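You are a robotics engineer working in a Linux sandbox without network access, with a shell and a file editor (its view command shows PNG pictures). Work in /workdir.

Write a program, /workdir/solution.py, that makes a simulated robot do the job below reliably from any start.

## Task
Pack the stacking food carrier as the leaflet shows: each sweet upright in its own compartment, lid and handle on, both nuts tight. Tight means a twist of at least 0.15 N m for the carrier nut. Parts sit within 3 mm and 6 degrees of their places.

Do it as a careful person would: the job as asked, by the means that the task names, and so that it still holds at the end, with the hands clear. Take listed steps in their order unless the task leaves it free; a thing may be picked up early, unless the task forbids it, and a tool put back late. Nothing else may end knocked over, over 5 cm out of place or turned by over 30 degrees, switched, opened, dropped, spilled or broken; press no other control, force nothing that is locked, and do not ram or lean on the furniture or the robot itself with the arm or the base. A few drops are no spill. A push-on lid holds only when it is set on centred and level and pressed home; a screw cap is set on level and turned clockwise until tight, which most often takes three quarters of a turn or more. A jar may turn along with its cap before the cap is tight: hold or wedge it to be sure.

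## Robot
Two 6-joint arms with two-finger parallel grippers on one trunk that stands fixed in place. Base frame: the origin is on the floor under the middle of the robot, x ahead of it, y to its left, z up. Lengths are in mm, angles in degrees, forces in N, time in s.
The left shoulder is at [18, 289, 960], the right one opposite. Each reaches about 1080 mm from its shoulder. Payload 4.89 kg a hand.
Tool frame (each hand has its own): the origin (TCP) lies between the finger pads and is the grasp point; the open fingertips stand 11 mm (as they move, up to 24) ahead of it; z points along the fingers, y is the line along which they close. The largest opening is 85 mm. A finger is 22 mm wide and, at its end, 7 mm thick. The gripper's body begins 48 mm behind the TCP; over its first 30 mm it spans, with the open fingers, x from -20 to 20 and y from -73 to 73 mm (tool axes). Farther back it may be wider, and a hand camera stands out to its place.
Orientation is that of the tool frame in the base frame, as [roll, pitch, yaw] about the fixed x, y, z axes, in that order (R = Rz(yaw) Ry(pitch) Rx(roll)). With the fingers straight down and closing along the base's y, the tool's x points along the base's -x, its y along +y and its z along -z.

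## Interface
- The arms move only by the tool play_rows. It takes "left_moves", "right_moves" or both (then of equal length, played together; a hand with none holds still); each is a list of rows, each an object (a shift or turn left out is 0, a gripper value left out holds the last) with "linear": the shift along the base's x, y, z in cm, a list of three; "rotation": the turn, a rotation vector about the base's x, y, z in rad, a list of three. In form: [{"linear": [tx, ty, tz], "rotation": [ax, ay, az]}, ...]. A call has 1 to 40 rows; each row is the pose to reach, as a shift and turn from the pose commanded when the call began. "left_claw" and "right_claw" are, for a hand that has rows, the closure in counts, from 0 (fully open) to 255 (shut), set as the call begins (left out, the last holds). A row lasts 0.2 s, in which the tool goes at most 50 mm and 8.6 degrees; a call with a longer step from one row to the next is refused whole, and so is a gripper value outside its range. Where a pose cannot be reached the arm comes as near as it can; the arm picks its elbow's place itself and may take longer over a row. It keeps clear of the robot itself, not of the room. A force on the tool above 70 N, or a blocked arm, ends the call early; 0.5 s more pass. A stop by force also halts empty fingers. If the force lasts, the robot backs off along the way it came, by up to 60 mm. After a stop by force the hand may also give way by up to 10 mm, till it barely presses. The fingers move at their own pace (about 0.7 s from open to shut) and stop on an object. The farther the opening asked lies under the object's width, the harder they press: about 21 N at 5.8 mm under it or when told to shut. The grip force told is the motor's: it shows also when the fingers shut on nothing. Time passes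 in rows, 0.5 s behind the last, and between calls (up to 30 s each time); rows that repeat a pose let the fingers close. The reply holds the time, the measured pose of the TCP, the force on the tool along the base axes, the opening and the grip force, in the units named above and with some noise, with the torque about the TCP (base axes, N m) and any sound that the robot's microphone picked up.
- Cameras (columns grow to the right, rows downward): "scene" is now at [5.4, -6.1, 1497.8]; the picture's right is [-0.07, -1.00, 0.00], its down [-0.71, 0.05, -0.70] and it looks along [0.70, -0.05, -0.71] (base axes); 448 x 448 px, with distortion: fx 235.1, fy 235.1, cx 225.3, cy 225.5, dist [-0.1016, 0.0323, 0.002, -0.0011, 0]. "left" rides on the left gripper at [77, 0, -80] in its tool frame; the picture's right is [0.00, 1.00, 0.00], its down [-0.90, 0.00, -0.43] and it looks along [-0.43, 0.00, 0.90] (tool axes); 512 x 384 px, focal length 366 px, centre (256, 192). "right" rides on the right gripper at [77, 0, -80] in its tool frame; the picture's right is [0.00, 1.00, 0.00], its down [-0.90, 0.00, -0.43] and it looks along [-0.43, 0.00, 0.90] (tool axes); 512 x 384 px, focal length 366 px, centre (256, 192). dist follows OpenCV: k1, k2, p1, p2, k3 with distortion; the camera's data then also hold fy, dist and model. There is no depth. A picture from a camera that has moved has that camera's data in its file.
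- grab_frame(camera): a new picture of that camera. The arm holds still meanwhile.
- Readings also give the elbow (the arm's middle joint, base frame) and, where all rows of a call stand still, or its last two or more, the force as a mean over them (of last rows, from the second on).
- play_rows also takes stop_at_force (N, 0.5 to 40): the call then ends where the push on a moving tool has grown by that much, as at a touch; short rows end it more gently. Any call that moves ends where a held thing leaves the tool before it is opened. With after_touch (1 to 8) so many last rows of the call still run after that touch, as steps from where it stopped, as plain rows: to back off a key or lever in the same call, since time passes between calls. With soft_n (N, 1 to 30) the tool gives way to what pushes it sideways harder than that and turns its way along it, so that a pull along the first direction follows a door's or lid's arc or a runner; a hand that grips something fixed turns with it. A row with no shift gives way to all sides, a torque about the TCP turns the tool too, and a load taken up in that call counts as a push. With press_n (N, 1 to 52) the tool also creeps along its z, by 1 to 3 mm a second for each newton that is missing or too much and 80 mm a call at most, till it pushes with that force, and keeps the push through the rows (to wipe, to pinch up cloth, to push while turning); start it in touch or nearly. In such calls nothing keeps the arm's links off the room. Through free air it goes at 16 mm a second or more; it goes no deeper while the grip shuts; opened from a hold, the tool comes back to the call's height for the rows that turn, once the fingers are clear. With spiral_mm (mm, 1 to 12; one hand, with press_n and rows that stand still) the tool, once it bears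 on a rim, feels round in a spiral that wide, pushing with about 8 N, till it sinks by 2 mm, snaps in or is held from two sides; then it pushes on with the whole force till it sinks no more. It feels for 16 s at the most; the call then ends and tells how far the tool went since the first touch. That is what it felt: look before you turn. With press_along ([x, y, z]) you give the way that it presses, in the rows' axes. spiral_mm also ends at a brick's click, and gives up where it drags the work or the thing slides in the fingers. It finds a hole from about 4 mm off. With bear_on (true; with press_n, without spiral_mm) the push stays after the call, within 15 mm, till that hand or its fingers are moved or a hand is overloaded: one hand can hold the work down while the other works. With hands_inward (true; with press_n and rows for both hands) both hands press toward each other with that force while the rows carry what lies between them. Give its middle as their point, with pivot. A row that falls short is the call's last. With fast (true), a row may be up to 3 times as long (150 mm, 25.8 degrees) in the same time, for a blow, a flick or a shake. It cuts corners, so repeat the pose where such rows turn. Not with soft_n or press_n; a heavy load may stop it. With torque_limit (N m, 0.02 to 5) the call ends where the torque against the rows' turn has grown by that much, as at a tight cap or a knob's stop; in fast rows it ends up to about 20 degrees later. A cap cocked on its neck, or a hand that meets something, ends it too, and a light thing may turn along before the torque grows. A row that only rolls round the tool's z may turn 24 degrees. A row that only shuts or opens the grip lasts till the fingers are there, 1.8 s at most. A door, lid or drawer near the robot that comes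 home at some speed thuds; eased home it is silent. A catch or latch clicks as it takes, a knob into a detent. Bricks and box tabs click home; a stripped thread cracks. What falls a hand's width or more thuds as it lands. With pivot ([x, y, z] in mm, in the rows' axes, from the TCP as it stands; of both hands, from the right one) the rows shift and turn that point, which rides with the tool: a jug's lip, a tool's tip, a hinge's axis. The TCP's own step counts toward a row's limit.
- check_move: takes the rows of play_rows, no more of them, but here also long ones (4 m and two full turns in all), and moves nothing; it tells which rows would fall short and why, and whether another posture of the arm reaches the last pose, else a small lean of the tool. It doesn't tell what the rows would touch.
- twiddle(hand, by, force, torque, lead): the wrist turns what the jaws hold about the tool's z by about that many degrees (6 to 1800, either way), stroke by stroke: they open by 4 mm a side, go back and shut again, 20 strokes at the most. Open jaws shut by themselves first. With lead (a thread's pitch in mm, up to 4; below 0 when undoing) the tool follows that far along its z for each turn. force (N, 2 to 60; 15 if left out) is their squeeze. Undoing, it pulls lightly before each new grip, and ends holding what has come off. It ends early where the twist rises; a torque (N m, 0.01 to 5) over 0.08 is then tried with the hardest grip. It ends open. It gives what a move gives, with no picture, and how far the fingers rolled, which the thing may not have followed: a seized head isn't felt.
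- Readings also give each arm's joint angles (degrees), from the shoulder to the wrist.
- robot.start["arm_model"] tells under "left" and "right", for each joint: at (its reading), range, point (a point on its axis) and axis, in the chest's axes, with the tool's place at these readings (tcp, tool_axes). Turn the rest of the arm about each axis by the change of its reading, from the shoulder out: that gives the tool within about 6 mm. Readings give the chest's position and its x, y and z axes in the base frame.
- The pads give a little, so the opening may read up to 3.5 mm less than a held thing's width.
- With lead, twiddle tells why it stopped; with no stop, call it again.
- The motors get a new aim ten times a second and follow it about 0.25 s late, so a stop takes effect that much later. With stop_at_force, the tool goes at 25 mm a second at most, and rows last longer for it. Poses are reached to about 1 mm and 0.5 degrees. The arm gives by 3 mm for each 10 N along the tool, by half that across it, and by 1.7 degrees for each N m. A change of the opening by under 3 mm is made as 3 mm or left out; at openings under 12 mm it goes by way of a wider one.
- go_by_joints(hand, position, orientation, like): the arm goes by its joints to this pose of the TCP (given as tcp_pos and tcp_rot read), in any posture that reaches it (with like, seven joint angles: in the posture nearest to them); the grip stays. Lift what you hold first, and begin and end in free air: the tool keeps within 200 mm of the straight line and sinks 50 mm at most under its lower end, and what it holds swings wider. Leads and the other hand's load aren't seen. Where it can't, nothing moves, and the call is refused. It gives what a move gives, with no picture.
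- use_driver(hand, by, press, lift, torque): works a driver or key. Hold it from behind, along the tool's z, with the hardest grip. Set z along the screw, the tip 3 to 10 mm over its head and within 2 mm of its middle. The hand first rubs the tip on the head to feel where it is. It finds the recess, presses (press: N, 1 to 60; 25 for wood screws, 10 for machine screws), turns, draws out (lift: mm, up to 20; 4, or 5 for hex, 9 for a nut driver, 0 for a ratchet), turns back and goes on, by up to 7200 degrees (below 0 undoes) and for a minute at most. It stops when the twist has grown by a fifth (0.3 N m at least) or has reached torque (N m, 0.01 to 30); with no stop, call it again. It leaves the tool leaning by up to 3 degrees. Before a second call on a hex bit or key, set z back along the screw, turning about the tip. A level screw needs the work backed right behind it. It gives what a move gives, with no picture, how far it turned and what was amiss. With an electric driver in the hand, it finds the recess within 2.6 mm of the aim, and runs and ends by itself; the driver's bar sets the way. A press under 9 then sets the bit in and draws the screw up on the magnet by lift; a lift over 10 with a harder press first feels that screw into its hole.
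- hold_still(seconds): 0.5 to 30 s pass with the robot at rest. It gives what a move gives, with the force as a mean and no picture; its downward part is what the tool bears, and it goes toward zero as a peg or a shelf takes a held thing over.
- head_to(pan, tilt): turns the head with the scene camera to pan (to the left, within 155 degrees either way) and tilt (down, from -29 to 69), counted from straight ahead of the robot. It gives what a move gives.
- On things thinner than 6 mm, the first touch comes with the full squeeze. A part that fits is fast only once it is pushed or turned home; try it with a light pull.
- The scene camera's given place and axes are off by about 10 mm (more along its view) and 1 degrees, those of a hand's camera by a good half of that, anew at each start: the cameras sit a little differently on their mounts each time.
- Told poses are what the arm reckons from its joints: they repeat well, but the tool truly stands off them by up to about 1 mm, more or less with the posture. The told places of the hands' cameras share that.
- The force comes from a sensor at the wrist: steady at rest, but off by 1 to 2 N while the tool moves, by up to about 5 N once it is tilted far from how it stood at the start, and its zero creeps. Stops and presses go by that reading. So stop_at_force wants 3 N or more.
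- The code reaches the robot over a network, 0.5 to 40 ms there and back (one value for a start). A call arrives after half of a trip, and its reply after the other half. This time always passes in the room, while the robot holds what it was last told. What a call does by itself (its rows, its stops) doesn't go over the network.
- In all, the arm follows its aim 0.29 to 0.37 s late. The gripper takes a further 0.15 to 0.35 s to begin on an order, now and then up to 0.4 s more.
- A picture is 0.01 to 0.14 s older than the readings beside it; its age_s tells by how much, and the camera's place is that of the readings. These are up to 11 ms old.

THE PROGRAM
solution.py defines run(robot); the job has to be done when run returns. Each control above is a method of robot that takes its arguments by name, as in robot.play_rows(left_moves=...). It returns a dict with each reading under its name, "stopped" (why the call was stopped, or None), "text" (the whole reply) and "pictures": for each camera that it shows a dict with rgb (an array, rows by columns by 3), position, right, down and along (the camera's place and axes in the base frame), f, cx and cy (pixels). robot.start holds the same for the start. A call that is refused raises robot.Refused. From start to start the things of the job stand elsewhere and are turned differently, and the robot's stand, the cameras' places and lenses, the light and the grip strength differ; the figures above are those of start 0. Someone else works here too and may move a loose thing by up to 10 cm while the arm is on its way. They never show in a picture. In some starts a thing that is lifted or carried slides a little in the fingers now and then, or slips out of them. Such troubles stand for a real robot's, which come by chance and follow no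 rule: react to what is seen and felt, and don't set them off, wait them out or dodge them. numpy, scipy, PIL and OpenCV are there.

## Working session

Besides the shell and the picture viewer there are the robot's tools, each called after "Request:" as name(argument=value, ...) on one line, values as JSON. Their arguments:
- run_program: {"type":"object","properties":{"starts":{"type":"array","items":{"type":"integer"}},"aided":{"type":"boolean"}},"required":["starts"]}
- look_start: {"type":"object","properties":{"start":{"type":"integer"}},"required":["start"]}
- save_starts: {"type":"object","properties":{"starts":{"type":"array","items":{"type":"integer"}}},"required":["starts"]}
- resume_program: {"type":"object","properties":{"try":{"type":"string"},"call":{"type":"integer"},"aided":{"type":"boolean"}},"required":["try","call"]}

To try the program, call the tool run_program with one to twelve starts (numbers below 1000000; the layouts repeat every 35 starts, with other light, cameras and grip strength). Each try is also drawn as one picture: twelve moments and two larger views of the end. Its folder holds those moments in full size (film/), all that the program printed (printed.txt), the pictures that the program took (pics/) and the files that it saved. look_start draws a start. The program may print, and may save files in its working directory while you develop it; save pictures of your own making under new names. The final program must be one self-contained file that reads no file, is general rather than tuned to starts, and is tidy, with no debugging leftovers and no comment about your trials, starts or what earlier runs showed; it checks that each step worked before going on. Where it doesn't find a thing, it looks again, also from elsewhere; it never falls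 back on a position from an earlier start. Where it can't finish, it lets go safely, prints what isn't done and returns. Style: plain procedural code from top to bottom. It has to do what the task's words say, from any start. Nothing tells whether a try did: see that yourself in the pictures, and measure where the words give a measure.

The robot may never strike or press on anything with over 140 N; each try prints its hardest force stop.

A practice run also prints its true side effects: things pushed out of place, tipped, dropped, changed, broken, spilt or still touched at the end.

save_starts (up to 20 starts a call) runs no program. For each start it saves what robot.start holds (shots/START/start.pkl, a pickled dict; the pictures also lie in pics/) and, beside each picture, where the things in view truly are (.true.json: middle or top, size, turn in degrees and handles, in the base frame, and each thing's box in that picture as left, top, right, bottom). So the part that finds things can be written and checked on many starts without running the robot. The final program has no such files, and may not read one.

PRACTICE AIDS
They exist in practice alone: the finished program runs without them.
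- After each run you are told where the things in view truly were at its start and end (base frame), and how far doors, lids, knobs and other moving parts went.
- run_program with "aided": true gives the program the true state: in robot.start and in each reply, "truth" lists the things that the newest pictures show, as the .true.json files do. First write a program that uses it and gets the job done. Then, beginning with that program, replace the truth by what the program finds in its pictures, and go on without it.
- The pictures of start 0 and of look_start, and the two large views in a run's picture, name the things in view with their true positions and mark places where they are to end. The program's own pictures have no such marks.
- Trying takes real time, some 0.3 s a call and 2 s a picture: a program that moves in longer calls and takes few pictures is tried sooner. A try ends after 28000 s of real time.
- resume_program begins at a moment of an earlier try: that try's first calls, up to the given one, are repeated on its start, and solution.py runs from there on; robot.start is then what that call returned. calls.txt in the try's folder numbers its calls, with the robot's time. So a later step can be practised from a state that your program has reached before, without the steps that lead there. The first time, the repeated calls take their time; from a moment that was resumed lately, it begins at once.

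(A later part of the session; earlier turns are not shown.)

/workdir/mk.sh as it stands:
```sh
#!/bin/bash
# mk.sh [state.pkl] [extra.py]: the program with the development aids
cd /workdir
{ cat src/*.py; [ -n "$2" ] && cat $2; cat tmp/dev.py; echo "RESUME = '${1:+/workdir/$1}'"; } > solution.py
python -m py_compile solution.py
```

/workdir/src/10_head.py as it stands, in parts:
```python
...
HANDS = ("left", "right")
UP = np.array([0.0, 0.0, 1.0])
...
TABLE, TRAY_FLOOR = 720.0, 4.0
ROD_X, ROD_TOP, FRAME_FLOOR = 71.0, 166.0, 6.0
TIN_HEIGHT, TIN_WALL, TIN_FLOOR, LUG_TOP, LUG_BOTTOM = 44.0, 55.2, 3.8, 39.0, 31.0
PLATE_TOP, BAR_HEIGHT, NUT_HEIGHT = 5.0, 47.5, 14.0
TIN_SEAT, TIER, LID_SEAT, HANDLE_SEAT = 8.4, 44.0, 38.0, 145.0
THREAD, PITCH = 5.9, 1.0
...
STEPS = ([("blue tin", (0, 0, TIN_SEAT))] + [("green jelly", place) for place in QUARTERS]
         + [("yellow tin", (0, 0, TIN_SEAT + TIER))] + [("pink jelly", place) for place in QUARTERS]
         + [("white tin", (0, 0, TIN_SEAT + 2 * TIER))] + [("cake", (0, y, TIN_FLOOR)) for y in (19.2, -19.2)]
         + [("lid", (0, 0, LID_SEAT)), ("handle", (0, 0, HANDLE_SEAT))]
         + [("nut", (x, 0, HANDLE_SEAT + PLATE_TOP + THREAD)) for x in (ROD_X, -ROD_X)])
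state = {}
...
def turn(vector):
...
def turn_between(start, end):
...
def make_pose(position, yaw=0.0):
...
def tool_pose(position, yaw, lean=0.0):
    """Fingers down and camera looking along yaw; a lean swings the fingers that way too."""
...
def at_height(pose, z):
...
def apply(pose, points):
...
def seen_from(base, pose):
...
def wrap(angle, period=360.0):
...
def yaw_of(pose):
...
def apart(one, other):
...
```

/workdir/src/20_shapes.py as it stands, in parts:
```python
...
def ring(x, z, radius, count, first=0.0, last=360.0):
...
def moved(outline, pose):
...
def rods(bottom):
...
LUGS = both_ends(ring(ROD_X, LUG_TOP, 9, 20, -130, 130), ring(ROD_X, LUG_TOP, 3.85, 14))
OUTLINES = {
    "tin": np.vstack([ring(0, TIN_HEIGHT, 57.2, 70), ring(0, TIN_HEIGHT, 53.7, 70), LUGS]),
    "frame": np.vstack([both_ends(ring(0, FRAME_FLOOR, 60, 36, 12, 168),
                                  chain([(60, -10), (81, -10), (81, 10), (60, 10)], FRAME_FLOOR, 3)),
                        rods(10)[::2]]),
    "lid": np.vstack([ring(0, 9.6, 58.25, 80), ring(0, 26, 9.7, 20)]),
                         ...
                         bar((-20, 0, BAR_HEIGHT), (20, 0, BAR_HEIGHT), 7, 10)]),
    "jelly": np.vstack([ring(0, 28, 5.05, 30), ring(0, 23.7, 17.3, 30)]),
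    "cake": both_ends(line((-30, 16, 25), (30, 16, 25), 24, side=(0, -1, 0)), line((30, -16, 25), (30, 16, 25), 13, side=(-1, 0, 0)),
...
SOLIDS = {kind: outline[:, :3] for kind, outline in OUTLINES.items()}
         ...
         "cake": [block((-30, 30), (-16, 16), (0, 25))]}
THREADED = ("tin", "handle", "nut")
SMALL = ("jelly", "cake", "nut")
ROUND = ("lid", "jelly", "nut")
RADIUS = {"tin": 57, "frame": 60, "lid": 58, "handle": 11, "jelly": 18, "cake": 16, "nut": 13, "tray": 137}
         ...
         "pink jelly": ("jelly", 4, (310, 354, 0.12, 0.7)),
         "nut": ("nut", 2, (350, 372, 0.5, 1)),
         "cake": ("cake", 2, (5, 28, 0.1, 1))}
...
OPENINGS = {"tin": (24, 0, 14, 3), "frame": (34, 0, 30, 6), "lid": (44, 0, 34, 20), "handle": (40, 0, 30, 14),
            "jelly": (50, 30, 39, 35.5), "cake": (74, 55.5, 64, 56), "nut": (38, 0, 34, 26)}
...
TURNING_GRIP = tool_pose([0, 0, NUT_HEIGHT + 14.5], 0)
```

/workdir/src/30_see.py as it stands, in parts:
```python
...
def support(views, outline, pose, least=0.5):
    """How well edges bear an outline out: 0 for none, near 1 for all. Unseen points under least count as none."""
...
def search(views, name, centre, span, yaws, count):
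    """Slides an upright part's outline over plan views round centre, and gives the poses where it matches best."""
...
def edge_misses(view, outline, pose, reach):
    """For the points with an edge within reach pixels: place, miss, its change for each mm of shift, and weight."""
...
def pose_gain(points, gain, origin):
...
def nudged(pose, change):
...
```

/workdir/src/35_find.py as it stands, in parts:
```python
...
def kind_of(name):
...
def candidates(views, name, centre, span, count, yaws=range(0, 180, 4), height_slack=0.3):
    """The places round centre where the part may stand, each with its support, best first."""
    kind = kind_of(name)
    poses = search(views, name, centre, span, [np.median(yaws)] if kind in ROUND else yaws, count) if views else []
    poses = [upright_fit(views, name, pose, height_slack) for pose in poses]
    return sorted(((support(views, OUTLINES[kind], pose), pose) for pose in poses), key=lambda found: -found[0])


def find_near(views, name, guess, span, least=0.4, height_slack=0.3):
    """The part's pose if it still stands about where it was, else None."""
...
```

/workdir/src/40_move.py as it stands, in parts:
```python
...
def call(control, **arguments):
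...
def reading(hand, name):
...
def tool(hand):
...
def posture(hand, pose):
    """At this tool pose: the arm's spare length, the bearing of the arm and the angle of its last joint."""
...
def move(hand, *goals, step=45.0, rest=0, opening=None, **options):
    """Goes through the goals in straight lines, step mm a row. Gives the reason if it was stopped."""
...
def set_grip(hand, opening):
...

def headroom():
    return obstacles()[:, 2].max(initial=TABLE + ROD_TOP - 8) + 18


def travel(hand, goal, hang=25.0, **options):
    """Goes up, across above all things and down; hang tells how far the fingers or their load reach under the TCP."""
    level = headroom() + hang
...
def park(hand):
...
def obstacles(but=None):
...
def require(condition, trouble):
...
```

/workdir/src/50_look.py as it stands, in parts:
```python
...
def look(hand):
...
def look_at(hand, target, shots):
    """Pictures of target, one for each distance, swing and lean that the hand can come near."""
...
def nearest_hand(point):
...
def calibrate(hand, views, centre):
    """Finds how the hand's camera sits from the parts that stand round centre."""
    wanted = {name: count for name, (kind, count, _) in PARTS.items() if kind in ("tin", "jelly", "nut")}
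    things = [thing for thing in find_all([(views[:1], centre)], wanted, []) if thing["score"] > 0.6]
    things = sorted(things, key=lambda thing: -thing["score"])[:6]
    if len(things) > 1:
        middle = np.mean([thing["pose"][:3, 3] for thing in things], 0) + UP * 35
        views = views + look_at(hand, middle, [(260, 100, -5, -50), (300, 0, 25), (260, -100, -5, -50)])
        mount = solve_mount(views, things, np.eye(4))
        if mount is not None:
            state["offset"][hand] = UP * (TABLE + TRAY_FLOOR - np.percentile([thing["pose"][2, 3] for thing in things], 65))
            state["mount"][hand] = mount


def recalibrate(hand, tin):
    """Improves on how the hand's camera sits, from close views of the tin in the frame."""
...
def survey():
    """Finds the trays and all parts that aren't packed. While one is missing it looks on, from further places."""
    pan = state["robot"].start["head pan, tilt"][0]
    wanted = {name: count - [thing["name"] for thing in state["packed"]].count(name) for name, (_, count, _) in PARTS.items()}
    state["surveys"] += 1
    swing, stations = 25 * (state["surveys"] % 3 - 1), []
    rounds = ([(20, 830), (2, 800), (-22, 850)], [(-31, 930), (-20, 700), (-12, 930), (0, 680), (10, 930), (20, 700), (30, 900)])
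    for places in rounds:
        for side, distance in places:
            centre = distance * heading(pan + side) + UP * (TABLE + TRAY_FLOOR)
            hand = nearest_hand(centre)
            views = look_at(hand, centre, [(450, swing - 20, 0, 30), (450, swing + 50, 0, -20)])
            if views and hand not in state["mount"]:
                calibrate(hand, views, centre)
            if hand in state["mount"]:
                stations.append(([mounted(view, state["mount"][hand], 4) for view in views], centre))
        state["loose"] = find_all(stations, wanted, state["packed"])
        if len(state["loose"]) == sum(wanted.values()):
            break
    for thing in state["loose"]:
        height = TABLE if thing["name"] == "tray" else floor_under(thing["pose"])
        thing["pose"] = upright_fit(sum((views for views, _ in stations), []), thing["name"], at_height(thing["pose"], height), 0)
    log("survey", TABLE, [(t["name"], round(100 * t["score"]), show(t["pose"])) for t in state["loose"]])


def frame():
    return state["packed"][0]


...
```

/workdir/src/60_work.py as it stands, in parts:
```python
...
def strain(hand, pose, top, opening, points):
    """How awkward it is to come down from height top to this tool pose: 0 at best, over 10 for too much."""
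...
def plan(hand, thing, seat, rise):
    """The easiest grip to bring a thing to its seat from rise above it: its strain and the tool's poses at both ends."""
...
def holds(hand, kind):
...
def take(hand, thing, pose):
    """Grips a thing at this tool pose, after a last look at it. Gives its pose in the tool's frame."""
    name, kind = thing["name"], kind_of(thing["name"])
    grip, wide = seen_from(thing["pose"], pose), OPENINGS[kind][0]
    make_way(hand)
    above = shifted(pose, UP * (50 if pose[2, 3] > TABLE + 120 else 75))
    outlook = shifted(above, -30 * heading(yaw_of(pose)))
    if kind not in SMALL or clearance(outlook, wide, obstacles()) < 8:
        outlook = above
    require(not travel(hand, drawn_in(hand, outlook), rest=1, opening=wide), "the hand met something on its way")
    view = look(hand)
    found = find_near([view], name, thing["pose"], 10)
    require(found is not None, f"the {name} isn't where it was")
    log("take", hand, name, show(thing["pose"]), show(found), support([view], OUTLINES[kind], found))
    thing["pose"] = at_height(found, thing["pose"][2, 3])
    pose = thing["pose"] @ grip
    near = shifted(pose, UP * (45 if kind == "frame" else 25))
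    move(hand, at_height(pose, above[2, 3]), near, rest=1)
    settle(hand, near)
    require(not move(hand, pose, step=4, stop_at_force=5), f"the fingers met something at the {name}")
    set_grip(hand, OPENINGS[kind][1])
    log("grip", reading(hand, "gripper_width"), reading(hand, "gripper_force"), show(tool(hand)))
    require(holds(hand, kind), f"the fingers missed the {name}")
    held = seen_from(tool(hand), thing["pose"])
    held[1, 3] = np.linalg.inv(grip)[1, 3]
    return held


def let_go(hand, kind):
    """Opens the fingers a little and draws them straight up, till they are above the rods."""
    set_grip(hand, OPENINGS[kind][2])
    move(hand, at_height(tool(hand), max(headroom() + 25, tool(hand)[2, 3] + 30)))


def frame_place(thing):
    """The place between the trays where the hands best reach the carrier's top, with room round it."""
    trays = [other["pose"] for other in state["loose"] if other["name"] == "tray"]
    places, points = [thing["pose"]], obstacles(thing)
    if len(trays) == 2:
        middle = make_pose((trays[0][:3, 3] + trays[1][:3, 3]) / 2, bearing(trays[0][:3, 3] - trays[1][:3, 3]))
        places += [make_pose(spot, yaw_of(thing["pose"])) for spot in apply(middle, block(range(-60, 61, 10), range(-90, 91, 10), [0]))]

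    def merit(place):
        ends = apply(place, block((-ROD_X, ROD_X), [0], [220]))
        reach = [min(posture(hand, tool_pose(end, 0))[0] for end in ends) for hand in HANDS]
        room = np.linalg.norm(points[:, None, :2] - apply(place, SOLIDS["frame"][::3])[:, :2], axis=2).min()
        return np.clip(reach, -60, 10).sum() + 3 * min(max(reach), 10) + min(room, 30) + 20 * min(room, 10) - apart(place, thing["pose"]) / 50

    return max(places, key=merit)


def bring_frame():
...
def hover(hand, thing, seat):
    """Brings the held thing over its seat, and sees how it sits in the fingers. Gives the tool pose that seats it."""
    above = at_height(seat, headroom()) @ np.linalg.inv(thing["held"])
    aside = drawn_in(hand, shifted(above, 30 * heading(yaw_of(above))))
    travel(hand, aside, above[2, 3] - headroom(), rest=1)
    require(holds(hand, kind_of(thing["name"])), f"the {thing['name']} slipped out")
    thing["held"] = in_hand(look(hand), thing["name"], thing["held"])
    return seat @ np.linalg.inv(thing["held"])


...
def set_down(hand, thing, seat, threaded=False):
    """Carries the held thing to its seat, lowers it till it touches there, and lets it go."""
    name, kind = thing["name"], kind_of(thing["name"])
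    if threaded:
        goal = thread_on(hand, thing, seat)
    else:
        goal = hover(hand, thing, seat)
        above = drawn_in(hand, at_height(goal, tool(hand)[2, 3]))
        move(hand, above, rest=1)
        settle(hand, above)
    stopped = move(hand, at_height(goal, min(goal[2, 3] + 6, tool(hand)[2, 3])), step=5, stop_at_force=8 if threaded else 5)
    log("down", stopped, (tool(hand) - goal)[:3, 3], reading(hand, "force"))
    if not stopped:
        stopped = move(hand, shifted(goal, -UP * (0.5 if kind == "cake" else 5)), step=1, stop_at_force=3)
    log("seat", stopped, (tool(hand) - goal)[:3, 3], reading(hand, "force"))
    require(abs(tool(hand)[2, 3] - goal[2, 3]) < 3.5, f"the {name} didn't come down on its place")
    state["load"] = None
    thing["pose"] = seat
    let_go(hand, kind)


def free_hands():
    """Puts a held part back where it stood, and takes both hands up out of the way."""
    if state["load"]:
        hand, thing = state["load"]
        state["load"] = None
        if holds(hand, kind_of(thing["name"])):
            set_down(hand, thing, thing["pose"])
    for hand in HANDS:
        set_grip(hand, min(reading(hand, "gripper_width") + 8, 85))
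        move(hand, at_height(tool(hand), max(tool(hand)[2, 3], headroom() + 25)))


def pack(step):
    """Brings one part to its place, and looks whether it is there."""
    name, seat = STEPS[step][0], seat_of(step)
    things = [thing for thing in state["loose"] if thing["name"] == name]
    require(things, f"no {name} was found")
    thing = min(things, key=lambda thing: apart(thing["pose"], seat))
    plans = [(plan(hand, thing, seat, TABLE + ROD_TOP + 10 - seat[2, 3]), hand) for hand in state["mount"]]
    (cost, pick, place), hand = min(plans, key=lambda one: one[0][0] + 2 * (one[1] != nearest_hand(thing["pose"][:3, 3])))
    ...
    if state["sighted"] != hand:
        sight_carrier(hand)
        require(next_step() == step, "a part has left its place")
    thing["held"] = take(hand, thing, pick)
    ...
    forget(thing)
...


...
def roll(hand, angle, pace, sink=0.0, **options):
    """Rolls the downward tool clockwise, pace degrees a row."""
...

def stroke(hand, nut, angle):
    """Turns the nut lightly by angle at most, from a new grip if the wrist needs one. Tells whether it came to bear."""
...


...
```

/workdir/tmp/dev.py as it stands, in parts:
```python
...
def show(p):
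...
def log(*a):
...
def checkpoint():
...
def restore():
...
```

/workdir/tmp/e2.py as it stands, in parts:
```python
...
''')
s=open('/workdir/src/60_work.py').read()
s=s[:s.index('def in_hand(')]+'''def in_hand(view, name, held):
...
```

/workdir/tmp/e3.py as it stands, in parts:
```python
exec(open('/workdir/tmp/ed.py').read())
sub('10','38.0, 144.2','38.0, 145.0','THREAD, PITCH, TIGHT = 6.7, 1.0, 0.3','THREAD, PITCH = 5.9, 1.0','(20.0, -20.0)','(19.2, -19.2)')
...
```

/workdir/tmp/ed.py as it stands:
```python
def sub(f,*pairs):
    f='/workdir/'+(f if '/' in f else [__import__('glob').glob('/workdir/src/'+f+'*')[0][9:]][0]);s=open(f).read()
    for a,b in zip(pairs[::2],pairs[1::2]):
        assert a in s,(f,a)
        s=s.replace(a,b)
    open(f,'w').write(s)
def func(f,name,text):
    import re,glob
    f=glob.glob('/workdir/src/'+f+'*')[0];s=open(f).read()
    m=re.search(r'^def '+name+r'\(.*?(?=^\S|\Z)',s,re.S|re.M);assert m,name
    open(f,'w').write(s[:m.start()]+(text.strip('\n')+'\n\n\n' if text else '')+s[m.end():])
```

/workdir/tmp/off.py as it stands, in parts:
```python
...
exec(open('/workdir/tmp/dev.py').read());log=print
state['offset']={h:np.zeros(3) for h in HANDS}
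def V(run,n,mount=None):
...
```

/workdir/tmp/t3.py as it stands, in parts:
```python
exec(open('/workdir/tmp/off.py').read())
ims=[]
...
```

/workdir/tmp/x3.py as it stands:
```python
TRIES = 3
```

View /workdir/tmp/a.png

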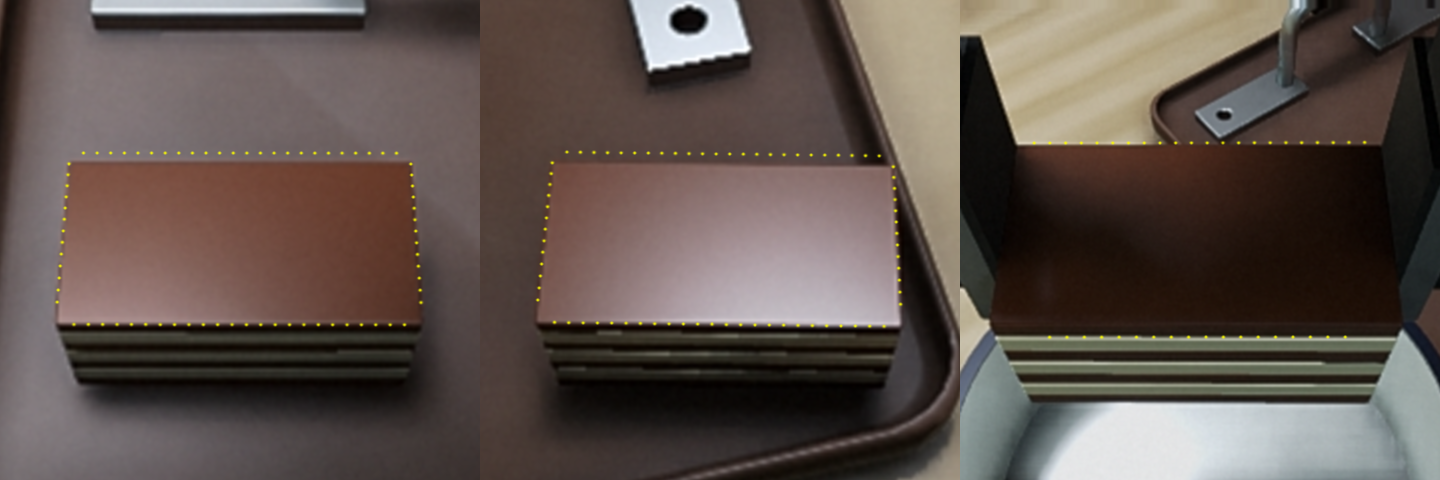

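```bash
cd /workdir && cat > tmp/e4.py <<'EOF'
exec(open('/workdir/tmp/ed.py').read())
sub('20','ring(0, 28, 5.05, 30), ring(0, 23.7, 17.3, 30)','ring(0, 29, 5.05, 30), ring(0, 25, 17.3, 30)')
func('30','fit','''
def fit(views, outline, guess, slack, reaches=(4, 3, 2, 2, 1.5, 1.5), start=0.0):
    """Draws an outline on to the edges. slack is how far each shift and turn may be off the guess."""
    change, stiffness = np.zeros(6) + start, np.diag(1 / np.maximum(slack, 1e-3))
    for reach in reaches:
        pose = nudged(guess, change)
        rows, wanted = [stiffness], [-stiffness @ change]
        for view in views:
            points, miss, gain, weight = edge_misses(view, outline, pose, reach)
            rows.append(pose_gain(points, gain, pose[:3, 3]) * weight[:, None])
            wanted.append(miss * weight)
        change += np.linalg.lstsq(np.vstack(rows), np.concatenate(wanted), rcond=None)[0]
    return nudged(guess, change)


def best_fit(views, outline, guess, slack, scatter, tries):
    """The best supported of several fits, begun round the guess and then round the best so far."""
    chance = np.random.default_rng(0)
    best = fit(views, outline, guess, slack)
    score = support(views, outline, best, 0.3)
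    for number in range(tries):
        start = chance.normal(size=6) * scatter
        if number % 3 == 2:
            start = start / 2 + np.r_[best[:3, 3] - guess[:3, 3], turn_between(guess, best)]
        pose = fit(views, outline, guess, slack, (6, 4, 3, 2, 2, 1.5) if number % 2 else (2, 1.5, 1.5), start)
        if support(views, outline, pose, 0.3) > score + 0.02:
            best = fit(views, outline, guess, slack, (1.5,) * 3, np.r_[pose[:3, 3] - guess[:3, 3], turn_between(guess, pose)])
            score = support(views, outline, best, 0.3)
    return best
''')
func('35','upright_fit','''
def upright_fit(views, name, guess, height_slack, tries=0):
    spin = 0 if kind_of(name) in ROUND else 1
    return best_fit(views, OUTLINES[kind_of(name)], guess, [9, 9, height_slack, 0, 0, 9 * spin], [1.5, 1.5, 0, 0, 0, spin], tries)
''')
sub('35','''    poses = [upright_fit(views, name, pose, height_slack) for pose in poses]
''','''    poses = [upright_fit(views, name, pose, height_slack, 12 * (kind in ("cake", "handle"))) for pose in poses]
''')
func('35','find_all','''
def gap_to(thing, pose):
    """How far the middle of a pose lies outside a thing, as seen from above."""
    footprint = cv2.convexHull(apply(thing["pose"], SOLIDS[kind_of(thing["name"])])[:, :2].astype(np.float32))
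    return -cv2.pointPolygonTest(footprint, pose[:2, 3].tolist(), True)


def find_all(stations, wanted, taken):
    """Up to the wanted number of each part, none in the place of another or of one that is taken."""
    things = []
    for name, count in wanted.items():
        found = [one for views, centre in stations if count for one in candidates(views, name, centre, 260, count + 5)]
        doubts = [pose for doubted, pose in state["doubts"] if doubted == name]
        for score, pose in sorted(found, key=lambda one: 0.15 * sum(apart(one[1], doubt) < 10 for doubt in doubts) - one[0]):
            gaps = [gap_to(rival, pose) for rival in things + taken if (rival["name"] == "tray") == (name == "tray")]
            if count and score > 0.45 and min(gaps, default=999) > RADIUS[kind_of(name)] / 2:
                things.append({"name": name, "pose": pose, "score": score})
                count -= 1
    return things
''')
s=open('/workdir/src/50_look.py').read()
s=s[:s.index('def frame():')]+'''# ---------------------------------------------------------------- the carrier

def frame():
    return state["packed"][0]


def last_packed(*kinds):
    return [thing for thing in state["packed"] if kind_of(thing["name"]) in kinds][-1]


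def next_step():
    return min(set(range(len(STEPS) + 1)) - {thing["step"] for thing in state["packed"]})


def seat_of(step):
    name, place = STEPS[step]
    base = frame() if kind_of(name) in THREADED else last_packed("tin")
    return base["pose"] @ make_pose(place - UP * state["sunk"].get(step, 0))


def forget(thing):
    state["loose"] = [other for other in state["loose"] if other is not thing]


def seated(views, step):
    """A list with this step's part if the views show it in its place, else an empty one."""
    name, seat = STEPS[step][0], seat_of(step)
    pose = find_near(views, name, seat, 6, 0.35 if name == "handle" else 0.6, 3)
    log("seated", name, pose is not None and (show(seen_from(seat, pose)), round(support(views, OUTLINES[kind_of(name)], pose), 2)))
    if pose is None or apart(pose, seat) > 2.5 or abs(pose[2, 3] - seat[2, 3]) > 2.5 or abs(yaw_of(seen_from(seat, pose))) > 5:
        return []
    return [{"name": name, "pose": at_height(pose, seat[2, 3]), "step": step}]


def carrier_views(hand, height=290):
    """Pictures of the carrier's top from both sides."""
    top = last_packed(*TIERS)
    target = apply(top["pose"], UP * TIERS[kind_of(top["name"])])
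    across = wrap(yaw_of(frame()["pose"]) + 90 - posture(hand, tool_pose(target, 0))[1], 180)
    swings = [across, across - np.copysign(min(180, 150 + abs(across)), across)]
    swings.sort(key=lambda swing: abs(swing - posture(hand, tool(hand))[2]))
    return look_at(hand, target, [(max(TABLE + height - target[2], 180), swing, -5) for swing in swings])


def follow_carrier(views, span):
    """Moves all packed parts along with the top tier, if that is found within span of where it was."""
    top = last_packed(*TIERS)
    found = candidates(views, top["name"], top["pose"][:3, 3], span, 2, yaw_of(top["pose"]) + np.arange(-88, 89, 4), 3)
    if not found or found[0][0] < 0.5:
        return False
    pose = found[0][1]
    if top["name"] == "lid":
        # The round lid shows no turn, but the lugs under it and the parts on it do.
        marks = [(OUTLINES[thing["name"]], thing) for thing in state["packed"] if thing["step"] >= top["step"]]
        marks += [(LUGS, last_packed("tin"))] * (len(marks) == 1)
        outline = np.vstack([moved(edges, seen_from(top["pose"], thing["pose"])) for edges, thing in marks])
        pose = max((pose @ make_pose([0, 0, 0], spin) for spin in np.arange(-90, 90, 0.5)), key=lambda one: support(views, outline, one))
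        pose = fit(views, outline, pose, [2, 2, 1, 0, 0, 2], (2, 2, 1.5, 1.5))
    carry = at_height(pose, top["pose"][2, 3]) @ np.linalg.inv(top["pose"])
    for thing in state["packed"]:
        thing["pose"] = carry @ thing["pose"]
    return True


def fit_rods(views):
    """Finds the rods exactly, as the tins have some play on them."""
    top = last_packed(*TIERS)
    if kind_of(top["name"]) == "tin":
        top["pose"] = fit(views, LUGS, top["pose"], [2, 2, 0, 0, 0, 2])
        frame()["pose"] = at_height(top["pose"], TABLE)
    bare = rods(top["pose"][2, 3] - TABLE + TIERS[kind_of(top["name"])] + 3)
    frame()["pose"] = fit(views, bare, frame()["pose"], [1, 1, 0, 0, 0, 1], (2.5, 2, 2, 1.5, 1.5))
    log("carrier", top["name"], show(top["pose"]), "frame", show(frame()["pose"]), support(views, OUTLINES[kind_of(top["name"])], top["pose"]), support(views, bare, frame()["pose"]))


def find_strays(views, name):
    """Adds to the loose things the sweets that stand in the top tin, but not in their places."""
    tin = last_packed("tin")
    for score, pose in candidates(views, name, apply(tin["pose"], UP * (TIN_FLOOR + 2)), 40, 6, height_slack=6):
        others = [thing for thing in state["packed"] + state["loose"] if thing["name"] == name]
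        if score > 0.6 and apart(pose, tin["pose"]) < 45 and all(gap_to(other, pose) > 8 for other in others):
            state["loose"].append({"name": name, "pose": pose, "stray": True})


def sight_carrier(hand):
    """Finds the carrier anew, and which of the parts brought so far sit in their places."""
    views, step = carrier_views(hand), next_step()
    if step <= state["brought"] and kind_of(STEPS[step][0]) in TIERS:
        state["packed"] += seated(views, step)
    if not follow_carrier(views, 12):
        require(follow_carrier(carrier_views(hand, 450), 150), "the carrier isn't to be seen")
        views = carrier_views(hand)
        require(follow_carrier(views, 12), "the carrier isn't to be seen")
    top = last_packed(*TIERS)["step"]
    if STEPS[state["brought"]][0] not in ("handle", "nut") or top < 0:
        fit_rods(views)
    state["packed"] = [thing for thing in state["packed"] if thing["step"] <= top]
    state["loose"] = [thing for thing in state["loose"] if "stray" not in thing]
    for step in range(top + 1, state["brought"] + 1):
        if kind_of(STEPS[step][0]) not in TIERS:
            state["packed"] += seated(views, step)
    if next_step() <= state["brought"] and kind_of(STEPS[next_step()][0]) in ("jelly", "cake"):
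        find_strays(views, STEPS[next_step()][0])
    state["sighted"] = hand


'''
open('/workdir/src/50_look.py','w').write(s)
sub('20','THREADED = (','TIERS = {"frame": 30, "tin": TIN_HEIGHT, "lid": 12}\nTHREADED = (')
func('60','in_hand','''
def in_hand(hand, thing):
    """Sees how the held thing sits in the fingers: as it was gripped, or slid from there."""
    view, pads = look(hand), make_pose(UP * 14)
    views = [{**view, "camera": seen_from(view["tool"] @ pads, view["camera"])}]
    outline = moved(OUTLINES[kind_of(thing["name"])], seen_from(pads, thing["gripped"]))
    slide = fit(views, outline, np.eye(4), [0.6, 0.5, 0.3, 1, 1, 0.5])
    wider = best_fit(views, outline, np.eye(4), [0.6, 0.5, 4, 1.5, 2, 1], [1, 0.5, 5, 1.5, 3, 1], 150)
    log("in hand", slide[:3, 3], turn_between(np.eye(4), slide), support(views, outline, slide, 0.3), wider[:3, 3], turn_between(np.eye(4), wider), support(views, outline, wider, 0.3))
    if support(views, outline, wider, 0.3) > support(views, outline, slide, 0.3) + 0.06 or wider[2, 3] > 2:
        slide = wider
    require(support(views, outline, slide, 0.3) > 0.4, f"the {thing['name']} doesn't sit in the fingers")
    thing["held"] = pads @ slide @ seen_from(pads, thing["gripped"])
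''')
sub('60','''    thing["held"] = in_hand(look(hand), thing["name"], thing["held"])
''','''    in_hand(hand, thing)
''','''    held = seen_from(tool(hand), thing["pose"])
    held[1, 3] = np.linalg.inv(grip)[1, 3]
    return held
''','''    thing["held"] = thing["gripped"] = seen_from(tool(hand), thing["pose"])
    thing["held"][1, 3] = np.linalg.inv(grip)[1, 3]
''',''', after a last look at it. Gives its pose in the tool's frame."""''',''', after a last look at it, and notes its pose in the tool's frame."""''',
'''    require(abs(tool(hand)[2, 3] - goal[2, 3]) < 3.5, f"the {name} didn't come down on its place")
''','''    if abs(tool(hand)[2, 3] - goal[2, 3]) > 3:
        in_hand(hand, thing)
    require((tool(hand) @ thing["held"] - seat)[2, 3] < 3.5, f"the {name} didn't come down on its place")
''')
func('60','free_hands','''
def put_back():
    """Sets a part that is still held down where it stood."""
    hand, thing = state["load"]
    state["load"] = None
    in_hand(hand, thing)
    clear = at_height(tool(hand) @ thing["held"], headroom()) @ np.linalg.inv(thing["held"])
    require(not move(hand, clear, step=5, stop_at_force=6), f"the {thing['name']} is caught")
    set_down(hand, thing, thing["pose"])


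def free_hands():
    for hand in HANDS:
        set_grip(hand, min(reading(hand, "gripper_width") + 8, 85))
        move(hand, at_height(tool(hand), max(tool(hand)[2, 3], headroom() + 25)), step=20)
''')
func('60','pack','''
def choose(name, seat):
    """The part of this name to bring to the seat, the hand for it, and the tool's poses at both ends."""
    options = []
    for thing in sorted(state["loose"], key=lambda thing: apart(thing["pose"], seat)):
        if thing["name"] == name and not any(cost < 12 or "stray" in other for cost, other, *_ in options):
            for hand in state["mount"]:
                cost, pick, place = plan(hand, thing, seat, TABLE + ROD_TOP + 10 - seat[2, 3])
                options.append((cost + 2 * (hand != nearest_hand(thing["pose"][:3, 3])), thing, hand, pick, place))
    require(options, f"no {name} was found")
    cost, thing, hand, pick, place = min(options, key=lambda option: option[0])
    log("plan", name, hand, cost, show(pick), show(place))
    state["doubts"].append((name, thing["pose"]))
    require(cost < 20, f"no hand can bring the {name}")
    return thing, hand, pick, place


def pack(step):
    """Brings one part to its place, and looks whether it is there."""
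    name, seat = STEPS[step][0], seat_of(step)
    thing, hand, pick, place = choose(name, seat)
    spin = make_pose([0, 0, 0], yaw_of(seen_from(seat, place)) - yaw_of(seen_from(thing["pose"], pick)))
    if state["sighted"] != hand:
        sight_carrier(hand)
        require(next_step() == step, "a part has left its place")
    take(hand, thing, pick)
    state["doubts"].pop()
    forget(thing)
    state.update(load=(hand, thing), sighted=None, brought=max(step, state["brought"]))
    set_down(hand, thing, seat_of(step) @ spin, kind_of(name) in THREADED)
    sight_carrier(hand)
    require(next_step() > step, f"the {name} or a part beside it isn't in its place")
''')
func('60','next_step','')
sub('60','''    thing["pose"] = seat
    let_go''','''    let_go''')
func('40','headroom','''
def headroom():
    """The height that clears the carrier: its rods, or its handle once that may be on."""
    handled = "handle" in [name for name, _ in STEPS[:state["brought"] + (not state["load"])]]
    return TABLE + 10 + (HANDLE_SEAT + BAR_HEIGHT + 7 if handled else ROD_TOP)
''')
s=open('/workdir/src/60_work.py').read()
s=s[:s.index('def stroke(')]+'''def stroke(hand, step, angle):
    """Turns a nut lightly by angle at most, from a new grip if the wrist needs one. Tells whether it came to bear."""
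    twist = posture(hand, tool(hand))[2]
    if twist < -100:
        set_grip(hand, 33)
        roll(hand, twist - 155, 23)
        twist = posture(hand, tool(hand))[2]
    set_grip(hand, 22.5)
    require(holds(hand, "nut"), "the fingers lost the nut")
    angle = min(angle, twist + 155)
    sink = (tool(hand) - seat_of(step) @ TURNING_GRIP)[2, 3] + PITCH * angle / 360
    stopped = roll(hand, angle, 23, round(sink), torque_limit=0.1)
    state["sunk"][step] += PITCH * (twist - posture(hand, tool(hand))[2]) / 360
    log("stroke", angle, stopped, state["sunk"][step], show(tool(hand)), reading(hand, "force"), reading(hand, "wrist_torque"), reading(hand, "gripper_force"))
    return bool(stopped)


def bears_twist(hand, torque):
    stopped = call("twiddle", hand=hand, by=20, lead=PITCH, force=60, torque=torque)
    log("twist", torque, [l for l in state["reply"]["text"].split("\\n") if not l.startswith(("left", "chest", "head", "right", "time"))])
    return "torque asked" in (stopped or "")


def screw_down(step, depth, torque=None):
    """Runs a nut down to this depth or till it bears, then tries the torque on it. Tells whether it took that."""
    place = seat_of(step)[:3, 3] + UP * 80
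    hand = max(state["mount"], key=lambda hand: min(posture(hand, tool_pose(place, 0))[0], 20) + 10 * (hand == state["sighted"]))
    if state["sighted"] != hand:
        sight_carrier(hand)
    require(next_step() == len(STEPS), "a part has left its place")
    nut = next(thing for thing in state["packed"] if thing["step"] == step)
    poses = [nut["pose"] @ make_pose([0, 0, 0], spin) @ TURNING_GRIP for spin in range(0, 360, 15)]
    state["sighted"] = None
    take(hand, nut, min(poses, key=lambda pose: strain(hand, pose, pose[2, 3], OPENINGS["nut"][0], obstacles(nut))))
    while state["sunk"][step] < depth - 0.1 and not stroke(hand, step, 360 * (depth - state["sunk"][step]) / PITCH):
        pass
    tight = torque and any(bears_twist(hand, torque) for _ in range(3))
    let_go(hand, "nut")
    sight_carrier(hand)
    log("visit", step, tight, show(frame()["pose"]))
    return tight and state["sunk"][step] > THREAD - 2 and next_step() == len(STEPS)


def tighten():
    """Runs both nuts down before either bears, as one alone would lever the handle up, and tightens them in turn."""
    first, second = state["sunk"]
    checkpoint()
    if state["sunk"][first] < THREAD - 1:
        screw_down(first, THREAD - 0.3)
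    tight = []
    for visit, step in enumerate((second, first) * 5):
        checkpoint()
        # A nut that bears already gets no more quick strokes: they could swing the carrier round.
        depth = THREAD + 2 if state["sunk"][step] < THREAD - 0.2 else 0
        tight.append(screw_down(step, depth, 0.22 if visit < 6 else 0.17))
        if visit > 1 and all(tight[-2:]):
            return
    raise RuntimeError("the nuts didn't come tight")


def work():
    """Does what is left of the job, from a new look round."""
    if state["load"]:
        put_back()
    if not state.pop("resumed", False):
        if state["surveys"]:
            free_hands()
        survey()
    if state["packed"]:
        sight_carrier(max(state["mount"], key=lambda hand: posture(hand, tool_pose(frame()["pose"][:3, 3], 0))[0]))
    else:
        bring_frame()
    while next_step() < len(STEPS):
        checkpoint()
        pack(next_step())
        if state["brought"] == 0:
            for hand in HANDS:
                recalibrate(hand, last_packed("tin"))
            state["sighted"] = None
    tighten()


def run(robot):
    start = robot.start
    state.update(robot=robot, reply=start, mount={}, offset={hand: np.zeros(3) for hand in HANDS}, surveys=0,
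                 loose=[], doubts=[], packed=[], brought=-1, load=None, sighted=None,
                 sunk={step: 0.0 for step, (name, _) in enumerate(STEPS) if name == "nut"})
    state["shoulder"] = {hand: np.add(start["chest position"], start["arm_model"][hand]["point"][0]) for hand in HANDS}
    state["resumed"] = restore()
    for _ in range(TRIES):
        try:
            work()
            break
        except (RuntimeError, robot.Refused) as trouble:
            print(f"Trouble: {trouble}.")
            log("TROUBLE", trouble)
            checkpoint()
    for hand in HANDS:
        park(hand)
'''
open('/workdir/src/60_work.py','w').write(s)
sub('tmp/off.py',"state['offset']={","state['doubts']=[];state['offset']={")
EOF
python tmp/e4.py && cat > tmp/t4.py <<'EOF'
exec(open('/workdir/tmp/off.py').read())
import re
num=lambda s:[float(x) for x in re.findall(r'-?\d+\.?\d*',s)]
res=collections.defaultdict(list);log=lambda *a:res['log'].append(a)
for d in sorted(glob.glob('/workdir/runs/022*')):
    run=d.split('/')[-1];L=open(d+'/log.txt').read().split('\n')
    for i,l in enumerate(L):
        if '] in hand' in l:
            tk=[x for x in L[:i] if '] take' in x][-1]; name=re.search(r'take \w+ (.*?) \(',tk).group(1)
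            gr=[x for x in L[:i] if '] grip' in x][-1]
            n=int(num(l)[0]); k=kind_of(name)
            if k=='jelly' and n%2: continue
            f=num(tk.split('(')[1]); g=num(gr.split('(')[1]); pv=V(run,int(num(tk)[0])); v=V(run,n)
            p=at_height(find_near([pv],name,make_pose(f[:3],f[3]),10),f[2])
            T=pv['tool'].copy();T[:3,3]=g[:3]; T[:3,:3]=turn(UP*wrap(g[3]-yaw_of(T)))@T[:3,:3];held=seen_from(T,p)
            held[1,3]=np.sign(held[1,3])*TIN_WALL*(k=='tin')
            th=dict(name=name,gripped=held);look=lambda h:v;t0=time.time()
            try: in_hand('x',th)
            except RuntimeError as e: print(run,n,e,res['log'][-1][-1]);continue
            h={'jelly':14,'cake':12.5,'tin':22,'nut':7,'lid':14,'handle':27.3}[k]
            tr=[t for t in v['truth'] if name.split()[0] in t['name'] and name.split()[-1] in t['name']]
            e=min([apply(np.linalg.inv(v['tool']),t['centre'])-apply(th['held'],[0,0,h]) for t in tr]+[np.full(3,99.)],key=np.linalg.norm)
            a=res['log'][-1]
            if np.linalg.norm(e)<20: res[k].append([*e,a[-1],support([pv],OUTLINES[k],p),time.time()-t0])
            if a[6]-a[3]>.06 or a[4][2]>2 or 20>np.linalg.norm(e)>2: print(run,n,name,e.round(1),*[np.round(x,1 if np.ndim(x) else 2) for x in a[3:]])
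for k in res:
    if k!='log': print(k,len(res[k]),np.mean(res[k],0),np.std(res[k],0)[:3],np.min(res[k],0)[3:5])
EOF
OMP_NUM_THREADS=1 python tmp/t4.py; python tmp/v.py 022_start1 0.8 2 502 522
```

```text
022_start1 165 yellow tin [-2.   0.8  0.6] 0.86 [ 0.1  0.1 -0.6] [0.5 0.1 0.1] 0.87
022_start1 265 white tin [-1.5  0.3  0.8] 0.54 [-0.2  0.  -0.9] [ 0.2 -0.1 -0.8] 0.87
022_start1 349 handle [ 0.5  0.7 -2.7] 0.73 [0.1 0.2 2.9] [-0.1 -0.6  0.1] 0.75
022_start2 49 blue tin [0.9 0.8 0.2] 0.07 [-2.4 -0.7  3.8] [ 1.1 -0.6 -1.7] 0.84
022_start2 53 blue tin [0.9 0.3 0.6] 0.0 [-2.1 -0.6  3.4] [ 1.  -0.5 -1.6] 0.83
022_start2 60 blue tin [0.6 0.8 0.3] 0.06 [-1.8 -0.7  3.7] [ 0.9 -0.5 -1.7] 0.84
022_start2 308 white tin [1.2 0.2 0.3] 0.67 [-0.2  0.1 -0.2] [0.5 0.  0.8] 0.8
022_start2 332 the cake doesn't sit in the fingers 0.23526762985215321
022_start3 47 blue tin [ 0.2  0.1 -0.2] 0.03 [-1.3 -0.6  2. ] [ 0.5 -0.8 -1.6] 0.76
022_start3 266 white tin [1.  0.7 0.2] 0.58 [-0.1 -0.4 -0.2] [-1.1  0.  -0.9] 0.9
022_start3 289 cake [-0.8  0.4  0.2] 0.84 [ 1.5 -0.  -0.6] [  0.  -11.2  -0.1] 0.92
022_start3 351 handle [0.1 0.2 1.4] 0.66 [ 0.6 -0.  -2. ] [-0.4 -0.2 -0.4] 0.73
022_start4 170 yellow tin [ 0.1  0.2 -0. ] 0.27 [-1.   0.2  3. ] [-0.6 -1.1  0.4] 0.92
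022_start4 266 white tin [-0.8 -0.3 -0.4] 0.57 [0.3 0.2 0.1] [0.6 0.1 1. ] 0.86
022_start4 354 cake [ 0.9  0.2 -1.1] 0.08 [ 0.1 -0.   5.5] [ 0.1 -0.1  0.1] 0.97
022_start5 48 blue tin [-0.4 -0.2 -0.2] 0.74 [-0.4  0.1  0.3] [0.6 0.2 0.6] 0.87
022_start7 30 blue tin [ 0.5  0.1 -3.2] -0.02 [-0.6 -0.3  3.1] [ 0.3 -0.8 -1.2] 0.88
022_start7 133 yellow tin [-0.4 -0.5  0.2] 0.44 [0.6 0.3 0.3] [0.2 0.1 1.2] 0.84
022_start7 293 handle [0.7 0.4 0.7] 0.57 [-0.1  0.2 -1. ] [-1.1 -0.1  0.1] 0.63
tin 19 [ 0.17  0.17 -0.03  0.85  0.92  0.35] [0.89 0.5  0.84] [0.76 0.57]
jelly 14 [-0.13  0.08 -0.13  0.84  0.9   0.31] [0.46 0.27 0.4 ] [0.78 0.82]
cake 9 [ 0.64 -0.01 -0.35  0.9   0.92  0.3 ] [0.7  0.28 0.41] [0.85 0.89]
lid 3 [-0.01  0.84  0.27  0.9   0.96  0.34] [0.35 0.75 0.25] [0.89 0.92]
handle 3 [ 0.46  0.44 -0.18  0.7   0.79  0.46] [0.25 0.19 1.77] [0.63 0.76]
```

View /workdir/tmp/a.png

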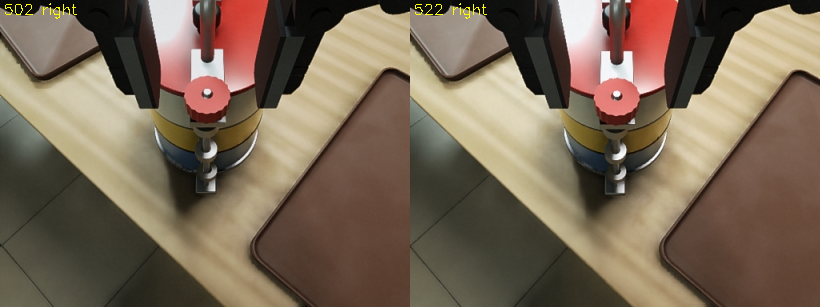

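```bash
cd /workdir && cat > tmp/e5.py <<'EOF'
exec(open('/workdir/tmp/ed.py').read())
sub('20','(350, 372, 0.5, 1)','(348, 372, 0.3, 1)')
sub('60','range(-90, 91, 10)','range(-70, 71, 10)')
func('30','best_fit','''
def best_fit(views, outline, guess, slack, scatter, tries):
    """The likeliest of several fits, begun round the guess and round the best so far."""
    def change(pose):
        return np.r_[pose[:3, 3] - guess[:3, 3], turn_between(guess, pose)]

    def merit(pose):
        return support(views, outline, pose, 0.3) - min(0.3, 0.003 * np.sum((change(pose) / np.maximum(slack, 1)) ** 2))

    chance, best = np.random.default_rng(0), fit(views, outline, guess, slack)
    for number in range(tries):
        start = chance.normal(size=6) * scatter
        start = change(best) + start / 2 if number % 3 == 2 else start
        pose = fit(views, outline, guess, slack, (6, 4, 3, 2, 2, 1.5) if number % 2 else (2, 1.5, 1.5), start)
        if merit(pose) > merit(best) + 0.02:
            best = fit(views, outline, guess, slack, (1.5, 1.5, 1.5), change(pose))
    return best
''')
EOF
cat > tmp/t5.py <<'EOF'
exec(open('/workdir/tmp/off.py').read())
print([(s,show(p)) for s,p in candidates([V('022_start1',502)],'nut',np.array([726,-88,869.5]),10,2)])
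EOF
python tmp/t5.py; python tmp/e5.py; python tmp/t5.py; echo "TRIES = 5" > tmp/x3.py && ./mk.sh "" tmp/x3.py; cat > sm.sh <<'EOF'
#!/bin/bash
# sm.sh prefix: troubles of a batch
for d in /workdir/runs/$1*; do echo "== $(basename $d) $(grep -h '\] visit' $d/log.txt | awk '{printf "%s:%s%s ",$4,substr($5,1,1),$9}') grip $(grep -h '\] grip 2[56]' $d/log.txt | tail -1 | awk '{print $5}')"; grep -E "TROUBLE|STOP|SOUND|Error|entry stop|down stop" $d/log.txt | grep -v -E "torque grew|torque asked" | sed -E 's/stopped in row ([0-9]+) \([a-z]+ hand\): the force on the tool changed? ?/TOUCH\1/; s/ +/ /g' | cut -c1-150; done
EOF
chmod +x sm.sh
```

```text
[(np.float64(0.7614056934754323), '(726.0 -87.6 869.5 y88.0 t0.0)'), (np.float64(0.2512573158108339), '(720.2 -94.2 869.5 y88.0 t0.0)')]
[(np.float64(0.7613756391134151), '(726.0 -87.6 869.5 y88.0 t0.0)'), (np.float64(0.34358325531362116), '(721.1 -91.3 869.5 y88.0 t0.0)')]
```

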